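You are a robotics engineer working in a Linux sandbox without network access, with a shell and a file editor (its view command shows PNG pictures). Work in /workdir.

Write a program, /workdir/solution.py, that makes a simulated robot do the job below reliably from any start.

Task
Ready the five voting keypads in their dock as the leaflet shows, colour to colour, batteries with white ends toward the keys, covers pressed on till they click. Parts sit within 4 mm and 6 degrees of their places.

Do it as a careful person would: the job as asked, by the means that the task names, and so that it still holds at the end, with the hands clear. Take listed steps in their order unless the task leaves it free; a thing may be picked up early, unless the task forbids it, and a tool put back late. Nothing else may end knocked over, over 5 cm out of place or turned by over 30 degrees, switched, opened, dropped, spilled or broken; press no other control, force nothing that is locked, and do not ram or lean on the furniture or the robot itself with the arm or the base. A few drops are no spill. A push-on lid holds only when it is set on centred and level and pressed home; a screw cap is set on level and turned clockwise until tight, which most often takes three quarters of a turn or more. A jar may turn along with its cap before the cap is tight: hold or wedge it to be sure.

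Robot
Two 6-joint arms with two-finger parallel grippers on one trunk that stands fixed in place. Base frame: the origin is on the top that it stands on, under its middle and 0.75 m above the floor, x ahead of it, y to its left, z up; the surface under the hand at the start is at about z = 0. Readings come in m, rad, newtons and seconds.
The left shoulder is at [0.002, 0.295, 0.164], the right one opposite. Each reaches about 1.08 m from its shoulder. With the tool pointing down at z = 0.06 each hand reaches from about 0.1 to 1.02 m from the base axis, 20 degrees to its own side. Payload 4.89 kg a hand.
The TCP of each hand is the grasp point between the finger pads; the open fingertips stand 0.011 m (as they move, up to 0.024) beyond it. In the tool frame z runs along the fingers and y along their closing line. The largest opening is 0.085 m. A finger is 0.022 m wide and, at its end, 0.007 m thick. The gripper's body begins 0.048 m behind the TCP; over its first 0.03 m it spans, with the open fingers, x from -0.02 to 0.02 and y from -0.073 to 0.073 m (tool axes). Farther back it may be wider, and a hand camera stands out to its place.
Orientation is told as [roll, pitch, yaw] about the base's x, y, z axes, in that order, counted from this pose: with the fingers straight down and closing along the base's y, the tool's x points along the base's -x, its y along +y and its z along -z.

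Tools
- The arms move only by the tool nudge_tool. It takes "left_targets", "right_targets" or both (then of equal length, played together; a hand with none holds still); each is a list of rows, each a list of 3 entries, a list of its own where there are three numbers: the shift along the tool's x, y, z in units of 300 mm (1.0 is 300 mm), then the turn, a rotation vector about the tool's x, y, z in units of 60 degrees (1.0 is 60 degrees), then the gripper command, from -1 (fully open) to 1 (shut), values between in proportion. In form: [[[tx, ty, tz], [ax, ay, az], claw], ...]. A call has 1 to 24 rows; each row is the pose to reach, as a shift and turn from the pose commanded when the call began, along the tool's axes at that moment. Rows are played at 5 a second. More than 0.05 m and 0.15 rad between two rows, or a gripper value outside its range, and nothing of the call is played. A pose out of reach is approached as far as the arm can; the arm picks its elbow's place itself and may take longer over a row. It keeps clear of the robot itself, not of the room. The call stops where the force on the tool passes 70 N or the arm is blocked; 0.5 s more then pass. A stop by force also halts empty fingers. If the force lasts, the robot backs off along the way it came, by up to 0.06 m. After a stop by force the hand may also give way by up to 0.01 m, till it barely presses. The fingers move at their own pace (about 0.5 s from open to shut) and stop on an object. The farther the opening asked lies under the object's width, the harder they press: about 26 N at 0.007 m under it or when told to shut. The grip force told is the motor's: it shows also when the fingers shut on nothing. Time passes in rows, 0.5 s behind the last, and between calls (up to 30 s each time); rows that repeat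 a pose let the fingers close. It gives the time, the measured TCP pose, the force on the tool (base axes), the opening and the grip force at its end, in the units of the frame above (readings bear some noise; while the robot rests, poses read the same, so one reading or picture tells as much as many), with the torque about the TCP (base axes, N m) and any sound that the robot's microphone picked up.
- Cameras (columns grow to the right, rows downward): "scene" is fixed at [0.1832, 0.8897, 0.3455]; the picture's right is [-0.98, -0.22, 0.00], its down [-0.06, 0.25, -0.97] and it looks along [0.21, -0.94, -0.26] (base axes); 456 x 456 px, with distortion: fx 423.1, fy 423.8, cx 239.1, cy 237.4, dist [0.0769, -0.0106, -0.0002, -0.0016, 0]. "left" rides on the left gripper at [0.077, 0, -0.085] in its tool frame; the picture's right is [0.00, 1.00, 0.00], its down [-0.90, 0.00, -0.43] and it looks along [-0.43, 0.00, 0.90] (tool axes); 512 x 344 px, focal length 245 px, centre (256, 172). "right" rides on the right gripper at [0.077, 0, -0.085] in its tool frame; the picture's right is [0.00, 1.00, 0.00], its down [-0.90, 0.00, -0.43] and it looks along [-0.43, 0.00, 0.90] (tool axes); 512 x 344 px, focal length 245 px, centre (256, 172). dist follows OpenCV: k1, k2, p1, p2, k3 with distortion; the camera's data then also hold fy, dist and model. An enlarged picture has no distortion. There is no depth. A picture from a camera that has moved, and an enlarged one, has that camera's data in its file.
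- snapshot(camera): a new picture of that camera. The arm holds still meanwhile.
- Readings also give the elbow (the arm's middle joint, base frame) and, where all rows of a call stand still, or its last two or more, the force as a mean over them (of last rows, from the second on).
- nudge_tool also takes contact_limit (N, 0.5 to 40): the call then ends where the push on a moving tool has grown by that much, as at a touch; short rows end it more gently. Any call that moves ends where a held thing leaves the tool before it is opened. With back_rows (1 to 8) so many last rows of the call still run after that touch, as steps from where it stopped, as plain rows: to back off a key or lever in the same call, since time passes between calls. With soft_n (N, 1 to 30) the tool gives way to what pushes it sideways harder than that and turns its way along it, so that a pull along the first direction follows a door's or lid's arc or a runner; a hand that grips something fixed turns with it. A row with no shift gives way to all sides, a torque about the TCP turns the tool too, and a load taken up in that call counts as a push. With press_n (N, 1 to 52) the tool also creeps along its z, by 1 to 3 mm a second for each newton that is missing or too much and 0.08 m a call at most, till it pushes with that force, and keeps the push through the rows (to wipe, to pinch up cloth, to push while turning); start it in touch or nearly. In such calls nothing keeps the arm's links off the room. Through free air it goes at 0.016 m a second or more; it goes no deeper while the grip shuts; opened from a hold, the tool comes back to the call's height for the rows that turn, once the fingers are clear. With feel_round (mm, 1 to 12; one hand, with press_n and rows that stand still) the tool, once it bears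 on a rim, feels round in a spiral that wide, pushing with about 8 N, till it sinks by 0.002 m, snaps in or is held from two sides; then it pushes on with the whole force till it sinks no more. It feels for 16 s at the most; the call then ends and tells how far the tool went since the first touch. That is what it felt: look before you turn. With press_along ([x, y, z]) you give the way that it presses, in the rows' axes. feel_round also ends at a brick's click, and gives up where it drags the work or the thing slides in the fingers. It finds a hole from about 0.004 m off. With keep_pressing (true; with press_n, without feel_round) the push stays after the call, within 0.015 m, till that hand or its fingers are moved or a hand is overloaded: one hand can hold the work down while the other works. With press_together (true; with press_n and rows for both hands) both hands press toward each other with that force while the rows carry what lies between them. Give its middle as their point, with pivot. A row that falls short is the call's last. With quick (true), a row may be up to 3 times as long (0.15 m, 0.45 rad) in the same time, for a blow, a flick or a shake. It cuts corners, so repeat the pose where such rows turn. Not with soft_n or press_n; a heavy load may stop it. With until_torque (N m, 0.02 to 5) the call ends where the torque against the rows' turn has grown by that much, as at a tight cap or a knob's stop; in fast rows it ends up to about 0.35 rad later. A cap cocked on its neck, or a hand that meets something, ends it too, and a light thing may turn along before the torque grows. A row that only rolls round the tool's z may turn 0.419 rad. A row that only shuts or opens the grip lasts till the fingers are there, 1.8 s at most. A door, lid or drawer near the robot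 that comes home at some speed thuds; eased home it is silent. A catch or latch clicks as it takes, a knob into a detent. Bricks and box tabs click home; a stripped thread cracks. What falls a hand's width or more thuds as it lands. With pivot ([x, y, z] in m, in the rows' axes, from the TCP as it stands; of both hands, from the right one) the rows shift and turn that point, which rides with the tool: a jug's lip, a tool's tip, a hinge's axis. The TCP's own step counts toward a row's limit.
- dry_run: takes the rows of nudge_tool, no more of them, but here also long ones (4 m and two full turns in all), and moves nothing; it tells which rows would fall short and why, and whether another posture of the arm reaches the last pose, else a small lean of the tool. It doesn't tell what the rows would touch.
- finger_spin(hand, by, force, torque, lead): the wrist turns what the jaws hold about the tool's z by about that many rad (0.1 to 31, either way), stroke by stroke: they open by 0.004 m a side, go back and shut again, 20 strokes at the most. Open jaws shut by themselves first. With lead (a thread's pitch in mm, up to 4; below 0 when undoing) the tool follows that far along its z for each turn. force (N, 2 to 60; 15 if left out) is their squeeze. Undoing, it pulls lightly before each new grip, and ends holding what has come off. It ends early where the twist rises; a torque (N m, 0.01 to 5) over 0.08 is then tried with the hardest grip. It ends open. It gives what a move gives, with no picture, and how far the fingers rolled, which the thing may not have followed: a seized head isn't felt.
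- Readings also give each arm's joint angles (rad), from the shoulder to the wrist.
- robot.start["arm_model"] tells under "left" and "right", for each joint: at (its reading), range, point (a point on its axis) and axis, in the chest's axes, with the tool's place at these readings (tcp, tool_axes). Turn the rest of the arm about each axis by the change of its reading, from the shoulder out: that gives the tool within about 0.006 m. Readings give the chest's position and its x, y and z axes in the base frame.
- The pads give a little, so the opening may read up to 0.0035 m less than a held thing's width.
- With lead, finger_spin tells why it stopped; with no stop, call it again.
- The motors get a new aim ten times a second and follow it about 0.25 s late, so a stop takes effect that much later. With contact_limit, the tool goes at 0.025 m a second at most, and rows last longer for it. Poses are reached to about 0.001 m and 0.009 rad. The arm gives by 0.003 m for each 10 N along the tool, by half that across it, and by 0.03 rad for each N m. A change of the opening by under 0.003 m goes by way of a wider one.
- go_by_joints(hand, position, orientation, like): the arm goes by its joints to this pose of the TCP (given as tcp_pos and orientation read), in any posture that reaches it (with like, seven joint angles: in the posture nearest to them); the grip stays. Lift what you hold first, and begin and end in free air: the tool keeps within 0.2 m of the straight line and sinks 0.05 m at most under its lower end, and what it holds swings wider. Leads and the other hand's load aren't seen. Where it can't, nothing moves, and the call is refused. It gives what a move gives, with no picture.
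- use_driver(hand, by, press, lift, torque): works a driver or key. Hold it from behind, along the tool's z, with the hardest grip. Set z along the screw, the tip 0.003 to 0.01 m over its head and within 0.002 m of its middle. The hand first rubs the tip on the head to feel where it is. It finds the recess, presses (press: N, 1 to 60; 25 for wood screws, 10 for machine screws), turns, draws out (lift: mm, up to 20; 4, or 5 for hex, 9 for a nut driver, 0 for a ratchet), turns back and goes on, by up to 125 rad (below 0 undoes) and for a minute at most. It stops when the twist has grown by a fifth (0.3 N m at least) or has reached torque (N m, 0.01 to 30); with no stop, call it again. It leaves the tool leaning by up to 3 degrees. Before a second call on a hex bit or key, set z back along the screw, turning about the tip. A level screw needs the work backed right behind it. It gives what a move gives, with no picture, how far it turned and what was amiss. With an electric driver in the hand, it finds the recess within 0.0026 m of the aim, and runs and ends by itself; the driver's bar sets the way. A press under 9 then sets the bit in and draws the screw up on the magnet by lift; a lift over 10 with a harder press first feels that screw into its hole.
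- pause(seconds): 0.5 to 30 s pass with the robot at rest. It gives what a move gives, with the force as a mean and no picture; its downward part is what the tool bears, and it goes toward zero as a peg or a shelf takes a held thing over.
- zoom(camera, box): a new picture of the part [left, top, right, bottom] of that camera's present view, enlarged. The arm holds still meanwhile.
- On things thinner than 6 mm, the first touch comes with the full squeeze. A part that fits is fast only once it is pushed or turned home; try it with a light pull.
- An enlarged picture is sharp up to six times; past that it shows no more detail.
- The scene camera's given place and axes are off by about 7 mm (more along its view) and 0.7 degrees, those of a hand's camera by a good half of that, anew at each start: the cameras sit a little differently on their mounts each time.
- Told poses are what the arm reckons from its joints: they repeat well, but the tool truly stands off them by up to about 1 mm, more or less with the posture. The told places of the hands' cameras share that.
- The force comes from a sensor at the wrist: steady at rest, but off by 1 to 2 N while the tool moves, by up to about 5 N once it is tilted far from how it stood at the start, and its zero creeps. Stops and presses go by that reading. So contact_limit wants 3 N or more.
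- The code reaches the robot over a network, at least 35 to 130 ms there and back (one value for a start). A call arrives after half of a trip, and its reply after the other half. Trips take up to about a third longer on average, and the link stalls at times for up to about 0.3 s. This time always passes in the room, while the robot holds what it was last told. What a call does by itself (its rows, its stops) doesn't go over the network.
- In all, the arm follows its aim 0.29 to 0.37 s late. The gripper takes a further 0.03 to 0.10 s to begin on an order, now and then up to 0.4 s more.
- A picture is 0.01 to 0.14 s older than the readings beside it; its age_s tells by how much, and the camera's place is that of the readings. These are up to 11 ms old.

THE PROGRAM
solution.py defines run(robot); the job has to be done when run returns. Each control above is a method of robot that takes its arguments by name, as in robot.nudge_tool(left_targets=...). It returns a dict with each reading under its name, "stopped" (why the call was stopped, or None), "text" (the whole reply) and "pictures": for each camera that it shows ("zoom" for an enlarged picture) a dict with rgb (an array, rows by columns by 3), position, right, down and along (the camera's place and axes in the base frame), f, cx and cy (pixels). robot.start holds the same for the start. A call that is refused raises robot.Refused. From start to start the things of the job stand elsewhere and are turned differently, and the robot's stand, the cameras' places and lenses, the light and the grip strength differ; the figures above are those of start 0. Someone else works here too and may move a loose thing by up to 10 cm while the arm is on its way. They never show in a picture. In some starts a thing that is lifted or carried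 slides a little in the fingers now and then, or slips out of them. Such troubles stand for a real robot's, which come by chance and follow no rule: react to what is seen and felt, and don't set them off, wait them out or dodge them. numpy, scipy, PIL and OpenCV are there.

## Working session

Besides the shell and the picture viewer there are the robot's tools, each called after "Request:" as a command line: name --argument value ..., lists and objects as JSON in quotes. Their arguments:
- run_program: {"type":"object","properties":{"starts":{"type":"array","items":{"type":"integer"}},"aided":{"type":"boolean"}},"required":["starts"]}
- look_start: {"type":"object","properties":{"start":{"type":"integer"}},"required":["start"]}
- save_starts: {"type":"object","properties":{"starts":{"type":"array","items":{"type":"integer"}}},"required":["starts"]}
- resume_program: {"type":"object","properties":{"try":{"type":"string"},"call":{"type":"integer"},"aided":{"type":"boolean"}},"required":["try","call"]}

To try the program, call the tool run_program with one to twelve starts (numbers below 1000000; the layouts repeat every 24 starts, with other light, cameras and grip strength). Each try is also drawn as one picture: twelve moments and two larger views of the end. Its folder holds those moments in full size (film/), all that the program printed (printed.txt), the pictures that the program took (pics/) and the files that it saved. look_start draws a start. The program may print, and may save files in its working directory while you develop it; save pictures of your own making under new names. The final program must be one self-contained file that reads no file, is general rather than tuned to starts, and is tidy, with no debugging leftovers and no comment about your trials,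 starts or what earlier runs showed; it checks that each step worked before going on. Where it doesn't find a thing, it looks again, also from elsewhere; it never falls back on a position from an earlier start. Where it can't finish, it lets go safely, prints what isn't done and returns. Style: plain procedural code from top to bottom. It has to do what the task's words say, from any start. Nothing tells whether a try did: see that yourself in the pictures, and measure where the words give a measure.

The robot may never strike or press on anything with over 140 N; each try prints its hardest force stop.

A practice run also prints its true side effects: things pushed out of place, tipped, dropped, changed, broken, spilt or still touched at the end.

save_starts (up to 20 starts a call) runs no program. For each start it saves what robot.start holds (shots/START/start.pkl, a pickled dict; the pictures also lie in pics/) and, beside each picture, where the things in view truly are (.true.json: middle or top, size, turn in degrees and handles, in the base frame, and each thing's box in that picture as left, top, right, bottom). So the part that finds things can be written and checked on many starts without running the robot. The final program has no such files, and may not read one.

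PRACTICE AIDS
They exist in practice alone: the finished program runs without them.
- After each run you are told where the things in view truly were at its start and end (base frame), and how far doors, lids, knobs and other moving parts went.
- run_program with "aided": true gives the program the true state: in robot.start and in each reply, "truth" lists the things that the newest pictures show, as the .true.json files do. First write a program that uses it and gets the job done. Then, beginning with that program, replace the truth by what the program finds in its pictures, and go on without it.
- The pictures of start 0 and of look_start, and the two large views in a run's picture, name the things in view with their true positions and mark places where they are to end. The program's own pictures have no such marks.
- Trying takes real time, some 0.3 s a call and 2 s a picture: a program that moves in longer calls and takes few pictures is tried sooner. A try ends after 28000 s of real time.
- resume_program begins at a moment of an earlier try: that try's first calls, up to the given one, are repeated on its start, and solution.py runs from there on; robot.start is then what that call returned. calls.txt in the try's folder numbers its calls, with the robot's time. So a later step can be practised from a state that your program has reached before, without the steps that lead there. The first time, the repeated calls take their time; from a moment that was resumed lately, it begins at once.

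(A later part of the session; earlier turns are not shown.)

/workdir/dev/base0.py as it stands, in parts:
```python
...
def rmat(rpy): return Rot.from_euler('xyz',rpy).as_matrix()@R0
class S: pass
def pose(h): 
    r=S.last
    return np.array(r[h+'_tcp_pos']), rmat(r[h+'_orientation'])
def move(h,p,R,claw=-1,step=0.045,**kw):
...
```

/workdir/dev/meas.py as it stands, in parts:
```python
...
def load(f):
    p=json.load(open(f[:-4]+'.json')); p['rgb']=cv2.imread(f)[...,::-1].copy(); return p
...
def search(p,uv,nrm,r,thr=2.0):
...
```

View /workdir/tmp/a.png

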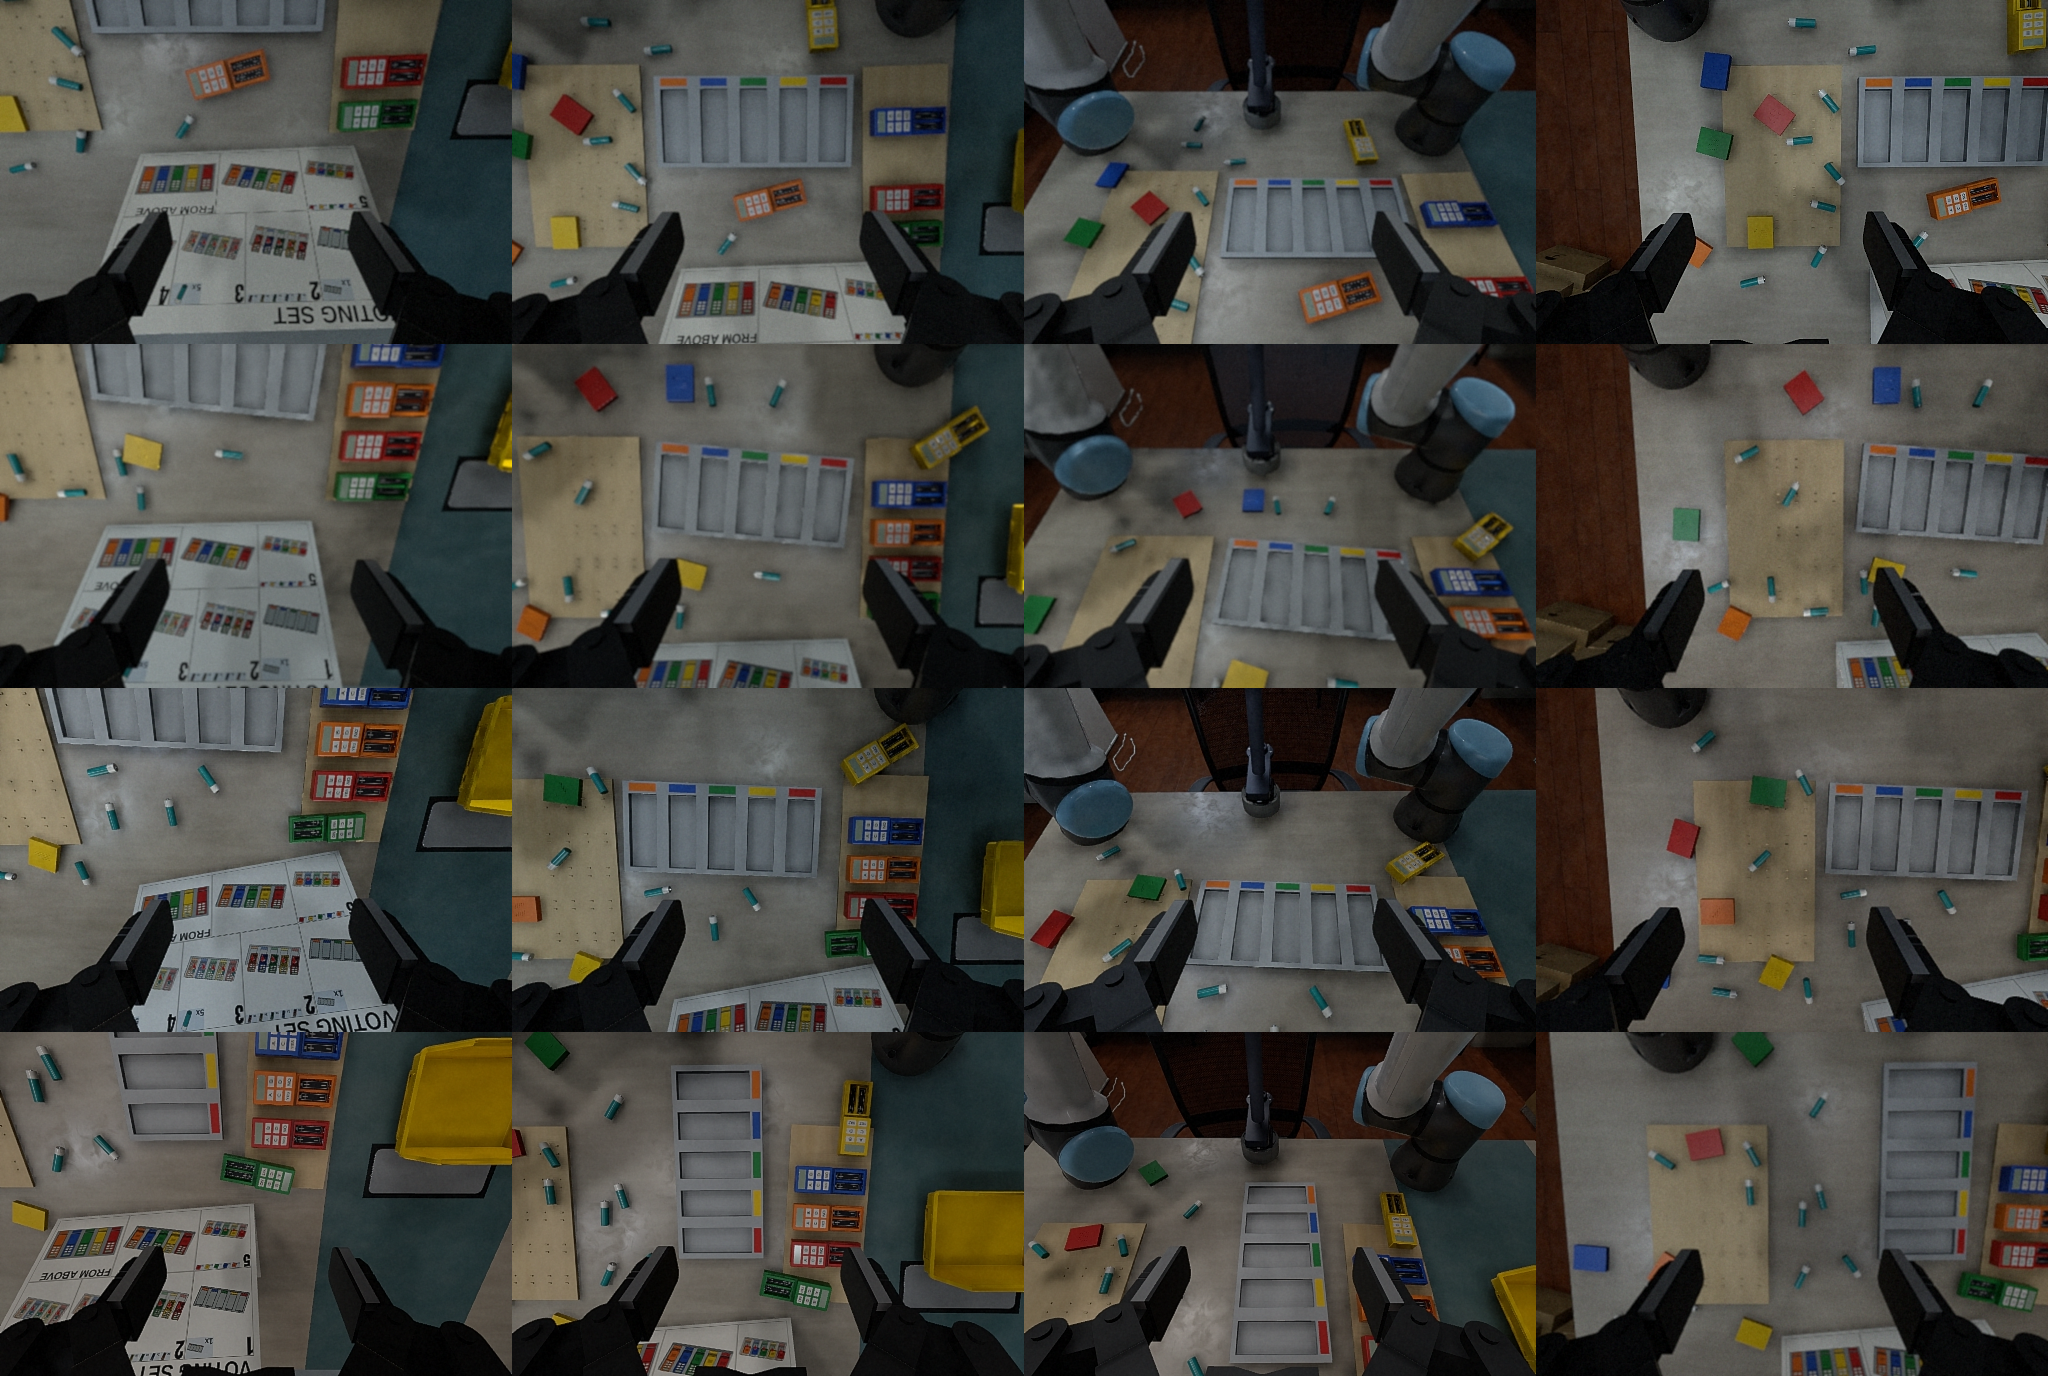

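```bash
cd /workdir; cat > dev/e6.py <<'E'
BASE={'left':np.array([.06,.42]),'right':np.array([.06,-.42])}
SG={'left':1,'right':-1}
def station(h,p,R):
    w=(p-.242*R[:,2])[:2]-BASE[h]; r=np.hypot(*w)
    head=np.arctan2(w[1],w[0])+SG[h]*np.arcsin(min(1,.134/r))
    yaw=np.arctan2(-R[1,0],-R[0,0])
    d=p[:2]-BASE[h]
    return np.array([np.hypot(*d),np.arctan2(d[1],d[0]),p[2],(yaw-head+np.pi)%(2*np.pi)-np.pi])
def topose(h,s):
    r,a,z,spin=s
    head=a+SG[h]*np.arcsin(min(1,.134/r))
    return np.r_[BASE[h]+r*np.array([np.cos(a),np.sin(a)]),z],rmat([0,0,head+spin])
def rows_for(h,ps):
    p0,Rc=pose(h)
    return [[list(Rc.T@(p-p0)/.3),list(Rot.from_matrix(Rc.T@R).as_rotvec()/np.radians(60)),-1] for p,R in ps]
def goto(h,s):
    s0=station(h,*pose(h)); s=np.array(s)
    n=int(np.ceil(max(np.hypot(np.hypot(s[0]-s0[0],s[2]-s0[2]),(s[1]-s0[1])*max(s[0],s0[0]))/.04,(abs(s[3]-s0[3])+abs(s[1]-s0[1])*1.3)/.13,1)))
    ps=[topose(h,s0+(s-s0)*(i+1)/n) for i in range(n)]
    for i in range(0,n,12):
        S.last=S.robot.nudge_tool(**{h+'_targets':rows_for(h,ps[i:i+12])})
    print(h,'goto',s,np.round(station(h,*pose(h)),3),S.last['stopped'],S.last[h+'_joint angles'])
LOG=[]
def probe(h,xy,spin):
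    s0=station(h,*pose(h)); d=np.array(xy)-BASE[h]
    s=np.array([np.hypot(*d),np.arctan2(d[1],d[0]),.10,spin])
    mid=s.copy(); mid[0]=.5 if s[0]<.5 else s[0]; 
    if s[0]>.5: mid[1]=s[1]+SG[h]*.3
    ss=[s0+(mid-s0)*(i+1)/4 for i in range(4)]+[mid+(s-mid)*(i+1)/18 for i in range(18)]+[np.array([s[0],s[1],z,s[3]]) for z in (.06,.028)]
    ps=[topose(h,x) for x in ss]
    r=S.robot.dry_run(**{h+'_targets':rows_for(h,ps)})
    o='right' if h=='left' else 'left'
    LOG.append((h,ps,pose(o),S.last[o+'_joint angles'],r['text']))
def run(robot):
    S.robot=robot; S.last=robot.start
    goto('left',[.45,-.5,.35,0])
    t=time.time()
    goto('right',[.35,-1.0,.35,0])
    for a in (-1.6,-1.2,-.8,-.4,0,.4):
        for spin in (-2.9,-1.5,0,1.5):
            probe('left',BASE['left']+.15*np.array([np.cos(a),np.sin(a)]),spin)
    print(time.time()-t)
    for xy in [(0.0,0.0),(0.0,-.15),(0.03,.12)]:
        for spin in (-2.9,-1.5,0,1.5): probe('left',xy,spin)
    for park in ([.35,-.3,.4,0],[.35,-1.0,.4,0],[.35,-1.9,.4,0],[.35,-2.4,.4,0]):
        goto('right',park)
        LOG.append(('pic',robot.snapshot(camera='scene')['pictures']['scene']))
        for xy in [(.162,-.353),(.085,-.271),(.135,-.30),(.22,-.465),(.22,-.40),(.2,-.55)]:
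            for spin in (-2.9,-1.5,0,1.5):
                probe('left',xy,spin)
    pickle.dump(LOG,open('log.pkl','wb'))
E
cat dev/base0.py dev/e6.py > solution.py
```

```text
(no output)
```

Request:
run_program --starts '[6]'

```text
start 6: the program ran to its end; ended at 25 s after 143 calls; force stops 0; side effects: none; picture: runs/009_start6/film.png
truly, at the start (base frame, m): keypad dock middle [0.339, 0.118, 0.009], turned -95.0 degrees; voting keypad middle [0.48, 0.415, 0.021], turned -90.0 degrees; voting keypad middle [0.233, 0.484, 0.021], turned -57.0 degrees; voting keypad middle [0.552, 0.415, 0.021], turned -90.0 degrees; voting keypad middle [0.336, 0.415, 0.021], turned -90.0 degrees; voting keypad middle [0.408, 0.415, 0.021], turned -90.0 degrees; battery middle [0.514, -0.052, 0.007], turned -175.0 degrees; battery cover middle [0.145, -0.171, 0.005], turned -145.0 degrees; battery middle [0.498, 0.148, 0.007], turned -98.0 degrees; battery middle [0.524, -0.239, 0.015], turned 4.0 degrees; battery cover middle [0.496, -0.008, 0.005], turned 74.0 degrees; battery middle [0.582, -0.026, 0.007], turned 173.0 degrees; battery middle [0.517, -0.344, 0.012], turned 115.0 degrees; battery cover middle [0.393, -0.405, 0.005], turned 175.0 degrees; battery middle [0.259, -0.281, 0.015], turned -63.0 degrees; battery middle [0.148, 0.042, 0.007], turned -171.0 degrees
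truly, at the end (base frame, m): keypad dock middle [0.339, 0.118, 0.009], turned -95.0 degrees; voting keypad middle [0.48, 0.415, 0.021], turned -90.0 degrees; voting keypad middle [0.233, 0.484, 0.021], turned -57.0 degrees; voting keypad middle [0.552, 0.415, 0.021], turned -90.0 degrees; voting keypad middle [0.336, 0.415, 0.021], turned -90.0 degrees; voting keypad middle [0.408, 0.415, 0.021], turned -90.0 degrees; battery middle [0.514, -0.052, 0.007], turned -175.0 degrees; battery cover middle [0.145, -0.171, 0.005], turned -145.0 degrees; battery middle [0.498, 0.148, 0.007], turned -98.0 degrees; battery middle [0.524, -0.239, 0.015], turned 4.0 degrees; battery cover middle [0.496, -0.008, 0.005], turned 74.0 degrees; battery middle [0.582, -0.026, 0.007], turned 173.0 degrees; battery cover middle [0.393, -0.405, 0.005], turned 175.0 degrees; battery middle [0.259, -0.281, 0.015], turned -63.0 degrees; battery cover middle [0.133, -0.015, 0.005], turned 0.0 degrees; battery middle [0.571, -0.151, 0.015], turned -87.0 degrees
left goto [ 0.45 -0.5   0.35  0.  ] [ 0.45  -0.5    0.349  0.004] None [0.195, -0.148, 0.0, 1.702, 1.553, 1.567, 0.003]
right goto [ 0.35 -1.    0.35  0.  ] [ 0.351 -0.999  0.35   0.004] None [-1.393, -0.403, 0.0, 1.88, 1.48, 1.569, -0.003]
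21.423607110977173
right goto [ 0.35 -0.3   0.4   0.  ] [ 0.35  -0.3    0.4   -0.008] None [-0.688, -0.379, 0.0, 1.737, 1.351, 1.578, 0.007]
right goto [ 0.35 -1.    0.4   0.  ] [ 0.35  -1.001  0.399  0.005] None [-1.4, -0.384, 0.0, 1.74, 1.351, 1.562, -0.005]
right goto [ 0.35 -1.9   0.4   0.  ] [ 0.351 -1.899  0.401  0.003] None [-2.293, -0.384, 0.0, 1.737, 1.354, 1.569, -0.003]
right goto [ 0.35 -2.4   0.4   0.  ] [ 0.35  -2.399  0.399 -0.   ] None [-2.796, -0.386, 0.0, 1.742, 1.354, 1.567, 0.0]
```

```bash
cd /workdir; cat > tmp/v2.py <<'E'
import pickle,numpy as np,re,cv2
L=pickle.load(open('runs/009_start6/log.pkl','rb'))
pics=[];line=''
i=0
for e in L:
    if e[0]=='pic': pics.append(e[1]['rgb']); print('PARK'); continue
    h,ps,o,q,t=e
    m=re.search(r'row (\d+)',t)
    if i%4==0: line=str(np.round(ps[-1][0][:2],3))
    if m:
        k=int(m.group(1))-1; why=re.search(r'\(row \d+: ([^;]*)',t).group(1)
        p=ps[k][0]
        line+=' | %d r=%.3f d=%.3f %s'%(k+1,np.hypot(p[0]-.06,p[1]-.42),np.hypot(p[0]-.06,p[1]+.42),why[-14:])
    else: line+=' | ok'
    if i%4==3: print(line)
    i+=1
print(set(re.sub(r'[\d.,]+','',e[4]).replace('  ','') for e in L if e[0]!='pic'))
cv2.imwrite('tmp/a.png',np.hstack(pics)[...,::-1])
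E
python3 tmp/v2.py
```

```text
[0.056 0.27 ] | 4 r=0.500 d=0.341  the shoulder) | 5 r=0.481 d=0.360 e robot's body | 7 r=0.442 d=0.399 e robot's body | 5 r=0.481 d=0.360 e robot's body
[0.114 0.28 ] | 4 r=0.500 d=0.416  the shoulder) | 19 r=0.208 d=0.650 e robot's body | 19 r=0.208 d=0.650 e robot's body | 19 r=0.208 d=0.650 e robot's body
[0.165 0.312] | 4 r=0.500 d=0.594  the shoulder) | 19 r=0.208 d=0.706 e robot's body | 19 r=0.208 d=0.706 e robot's body | 19 r=0.208 d=0.706 e robot's body
[0.198 0.362] | 20 r=0.189 d=0.786 e robot's body | 20 r=0.189 d=0.786 e robot's body | 19 r=0.208 d=0.783 e robot's body | 19 r=0.208 d=0.783 e robot's body
[0.21 0.42] | 20 r=0.189 d=0.861 e robot's body | 20 r=0.189 d=0.861 e robot's body | 19 r=0.208 d=0.865 e robot's body | 20 r=0.189 d=0.861 e robot's body
[0.198 0.478] | 20 r=0.189 d=0.930 e robot's body | 20 r=0.189 d=0.930 e robot's body | 19 r=0.208 d=0.941 e robot's body | 20 r=0.189 d=0.930 e robot's body
[-0. -0.] | 4 r=0.500 d=0.352 e robot's body | 4 r=0.500 d=0.352 e robot's body | 4 r=0.500 d=0.352 e robot's body | 4 r=0.500 d=0.352 e robot's body
[ 0.   -0.15] | 4 r=0.573 d=0.299  the shoulder) | 21 r=0.573 d=0.274 e robot's body | 21 r=0.573 d=0.274 e robot's body | 21 r=0.573 d=0.274 e robot's body
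[0.03 0.12] | 4 r=0.500 d=0.346 e robot's body | 4 r=0.500 d=0.346 e robot's body | 4 r=0.500 d=0.346 e robot's body | 4 r=0.500 d=0.346 e robot's body
PARK
[ 0.162 -0.353] | 4 r=0.780 d=0.351  the shoulder) | 13 r=0.780 d=0.235  the other arm | 12 r=0.780 d=0.248  the other arm | 11 r=0.780 d=0.261  the other arm
[ 0.085 -0.271] | 4 r=0.691 d=0.295  the shoulder) | 7 r=0.691 d=0.263  the other arm | 5 r=0.691 d=0.284  the other arm | 4 r=0.691 d=0.295  the other arm
[ 0.135 -0.3  ] | 4 r=0.724 d=0.334  the shoulder) | 10 r=0.724 d=0.263  the other arm | 9 r=0.724 d=0.275  the other arm | 7 r=0.724 d=0.298  the other arm
[ 0.22  -0.465] | 4 r=0.899 d=0.416  the shoulder) | 23 r=0.899 d=0.166  the other arm | 21 r=0.899 d=0.180  the other arm | 23 r=0.899 d=0.166  the other arm
[ 0.22 -0.4 ] | 4 r=0.835 d=0.409  the shoulder) | 18 r=0.835 d=0.217  the other arm | 18 r=0.835 d=0.217  the other arm | 19 r=0.835 d=0.203  the other arm
[ 0.2  -0.55] | 4 r=0.980 d=0.423  the shoulder) | 4 r=0.980 d=0.423  the shoulder) | 4 r=0.980 d=0.423  the shoulder) | 4 r=0.980 d=0.423  the shoulder)
PARK
[ 0.162 -0.353] | 4 r=0.780 d=0.351  the shoulder) | 10 r=0.780 d=0.274  the other arm | 9 r=0.780 d=0.287  the other arm | 7 r=0.780 d=0.313  the other arm
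[ 0.085 -0.271] | 4 r=0.691 d=0.295  the shoulder) | 9 r=0.691 d=0.243  the other arm | 9 r=0.691 d=0.243  the other arm | 9 r=0.691 d=0.243  the other arm
[ 0.135 -0.3  ] | 4 r=0.724 d=0.334  the shoulder) | 10 r=0.724 d=0.263  the other arm | 9 r=0.724 d=0.275  the other arm | 6 r=0.724 d=0.310  the other arm
[ 0.22  -0.465] | 4 r=0.899 d=0.416  the shoulder) | 15 r=0.899 d=0.263  the other arm | 15 r=0.899 d=0.263  the other arm | 14 r=0.899 d=0.277  the other arm
[ 0.22 -0.4 ] | 4 r=0.835 d=0.409  the shoulder) | 14 r=0.835 d=0.272  the other arm | 13 r=0.835 d=0.286  the other arm | 11 r=0.835 d=0.313  the other arm
[ 0.2  -0.55] | 4 r=0.980 d=0.423  the shoulder) | 4 r=0.980 d=0.423  the shoulder) | 4 r=0.980 d=0.423  the shoulder) | 4 r=0.980 d=0.423  the shoulder)
PARK
[ 0.162 -0.353] | 4 r=0.780 d=0.351  the shoulder) | 21 r=0.780 d=0.134  the other arm | 19 r=0.780 d=0.158  the other arm | 18 r=0.780 d=0.171  the other arm
[ 0.085 -0.271] | 4 r=0.691 d=0.295  the shoulder) | 24 r=0.691 d=0.151 e robot's body | ok | 24 r=0.691 d=0.151 e robot's body
[ 0.135 -0.3  ] | 4 r=0.724 d=0.334  the shoulder) | ok | 24 r=0.724 d=0.142 e robot's body | 23 r=0.724 d=0.142 e robot's body
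[ 0.22  -0.465] | 4 r=0.899 d=0.416  the shoulder) | 16 r=0.899 d=0.249  the other arm | 16 r=0.899 d=0.249  the other arm | 14 r=0.899 d=0.277  the other arm
[ 0.22 -0.4 ] | 4 r=0.835 d=0.409  the shoulder) | 18 r=0.835 d=0.217  the other arm | 18 r=0.835 d=0.217  the other arm | 16 r=0.835 d=0.244  the other arm
[ 0.2  -0.55] | 4 r=0.980 d=0.423  the shoulder) | 4 r=0.980 d=0.423  the shoulder) | 4 r=0.980 d=0.423  the shoulder) | 4 r=0.980 d=0.423  the shoulder)
PARK
[ 0.162 -0.353] | 4 r=0.780 d=0.351  the shoulder) | 22 r=0.780 d=0.122  the other arm | 20 r=0.780 d=0.146  the other arm | 19 r=0.780 d=0.158  the other arm
[ 0.085 -0.271] | 4 r=0.691 d=0.295  the shoulder) | 24 r=0.691 d=0.151 e robot's body | ok | 24 r=0.691 d=0.151 e robot's body
[ 0.135 -0.3  ] | 4 r=0.724 d=0.334  the shoulder) | ok | 24 r=0.724 d=0.142 e robot's body | 23 r=0.724 d=0.142 e robot's body
[ 0.22  -0.465] | 4 r=0.899 d=0.416  the shoulder) | 20 r=0.899 d=0.193  the other arm | 20 r=0.899 d=0.193  the other arm | 18 r=0.899 d=0.221  the other arm
[ 0.22 -0.4 ] | 4 r=0.835 d=0.409  the shoulder) | ok | 24 r=0.835 d=0.161 e robot's body | 21 r=0.835 d=0.175  the other arm
[ 0.2  -0.55] | 4 r=0.980 d=0.423  the shoulder) | 4 r=0.980 d=0.423  the shoulder) | 4 r=0.980 d=0.423  the shoulder) | 4 r=0.980 d=0.423  the shoulder)
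{'left hand would fall short: row(row : jointat its end ( is at the shoulder); short bym andrad; no clear posture reaches the last pose from here; it does with the tool turned by [ - ] rad about the base axes)', 'left hand would fall short: row(row : jointat its end ( is at the shoulder); short bym andrad; another posture of the arm reaches the last pose)', 'left hand would fall short: row (row : the arm would meet the other arm; short bym andrad; no clear posture reaches the last pose from here; it does with the tool turned by [- - ] rad about the base axes)', 'left hand would fall short: row (row : the arm would meet the other arm; short bym andrad; another posture of the arm reaches the last pose)', "left hand would fall short: row(row : the arm would meet the robot's body; short bym andrad; no clear posture reaches the last pose from here; it does with the tool turned by [] rad about the base axes)", "left hand would fall short: row (row : the arm would meet the robot's body; short bym andrad; no clear posture reaches the last pose from here; it does with the tool turned by [ - ] rad about the base axes)", "left hand would fall short: row (row : the arm would meet the robot's body; short bym andrad; no clear posture reaches the last pose from here; it does with the tool turned by [] rad about the base axes)", 'left hand would fall short: row(row : the arm would meet the other arm; short bym andrad; no clear posture reaches the last pose from here; it does with the tool turned by [-] rad about the base axes)', 'left hand would fall short: row (row : the arm would meet the other arm; short bym andrad; no clear posture reaches the last pose from here)', 'left hand would fall short: row(row : the arm would meet the other arm; short bym andrad; no clear posture reaches the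 last pose from here; it does with the tool turned by [- - ] rad about the base axes)', 'left hand would fall short: row(row : the arm would meet the other arm; short bym andrad; no clear posture reaches the last pose from here)', "left hand would fall short: row (row : the arm would meet the robot's body; short bym andrad; no clear posture reaches the last pose from here; it does with the tool turned by [-] rad about the base axes)", "left hand would fall short: row(row : the arm would meet the robot's body; short bym andrad; no clear posture reaches the last pose from here; it does with the tool turned by [-] rad about the base axes)", 'left hand would fall short: row (row : the arm would meet the other arm; short bym andrad; no clear posture reaches the last pose from here; it does with the tool turned by [-] rad about the base axes)', 'left hand would fall short: row(row : jointat its end ( is at the shoulder); short bym andrad; no clear posture reaches the last pose from here; it does with the tool turned by [- - ] rad about the base axes)', "left hand would fall short: row (row : the arm would meet the robot's body; short bym andrad; no clear posture reaches the last pose from here)", 'left hand would fall short: row(row : jointat its end ( is at the shoulder); short bym andrad; no clear posture reaches the last pose from here; it does with the tool turned by [-] rad about the base axes)', "left hand would fall short: row(row : the arm would meet the robot's body; short bym andrad; no clear posture reaches the last pose from here; it does with the tool turned by [- - ] rad about the base axes)", "left hand would fall short: row(row : the arm would meet the robot's body; short bym andrad; another posture of the arm reaches the last pose)", "left hand would fall short: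 row(row : the arm would meet the robot's body; short bym andrad; no clear posture reaches the last pose from here)", 'left hand would fall short: row(row : jointat its end ( is at the shoulder); short bym andrad; no clear posture reaches the last pose from here)', 'every row is in reach'}
```

View /workdir/tmp/a.png

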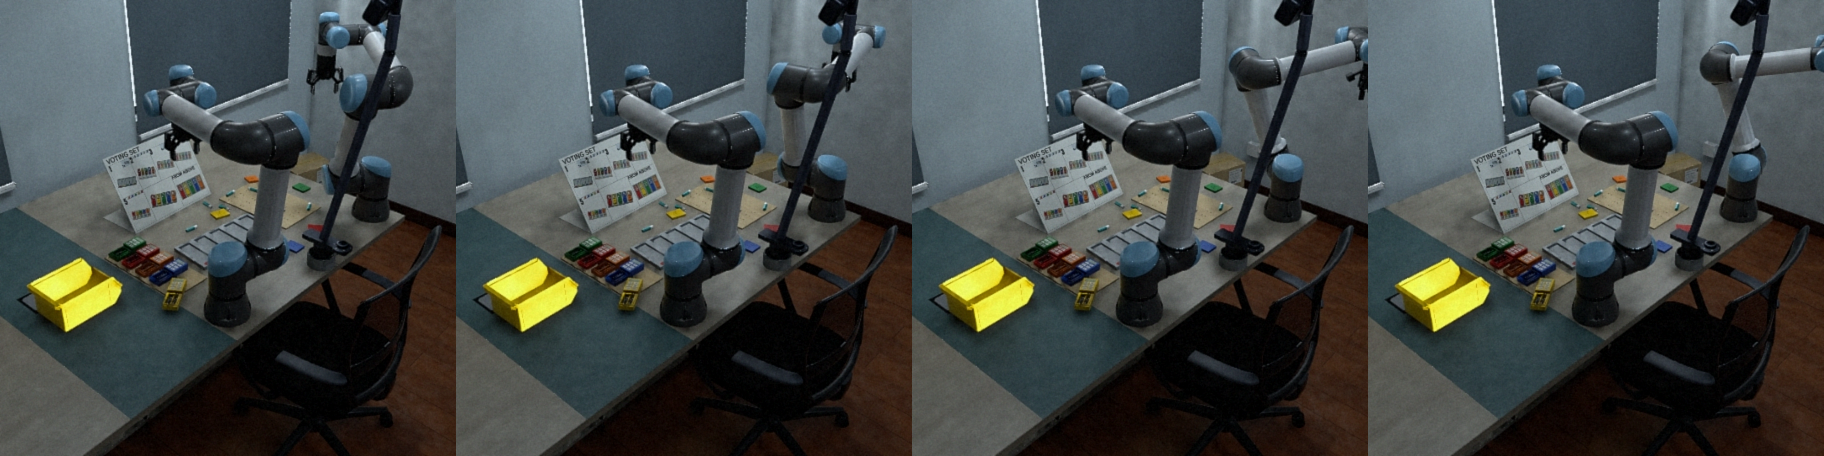

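```bash
cd /workdir; cat > dev/e7.py <<'E'
LOG=[]
def keep(tag,h,r):
    LOG.append((tag,h,{k:v for k,v in S.last.items() if k not in('pictures','text')},list(r['pictures'].values())[0]))
def shot(tag,h,p,pitch,yaw=0):
    move(h,p,rmat([0,pitch,yaw]))
    keep(tag,h,S.robot.zoom(camera=h,box=[0,0,314,211]))
    keep(tag,h,S.robot.zoom(camera=h,box=[198,0,512,211]))
print=lambda *a,**k:None
def run(robot):
    S.robot=robot; S.last=robot.start
    move('right',[0.40,-0.62,0.38],rmat([0,0,0]))
    shot('far','left',[0.50,0.20,0.38],0.1)
    shot('near','left',[0.36,0.18,0.38],0.45)
    move('left',[0.40,0.62,0.38],rmat([0,0,0]))
    shot('near','right',[0.36,-0.2,0.38],0.45)
    shot('far','right',[0.55,-0.30,0.38],0.1)
    pickle.dump(LOG,open('log.pkl','wb'))
E
cat dev/base0.py dev/e7.py > solution.py
```

```text
(no output)
```

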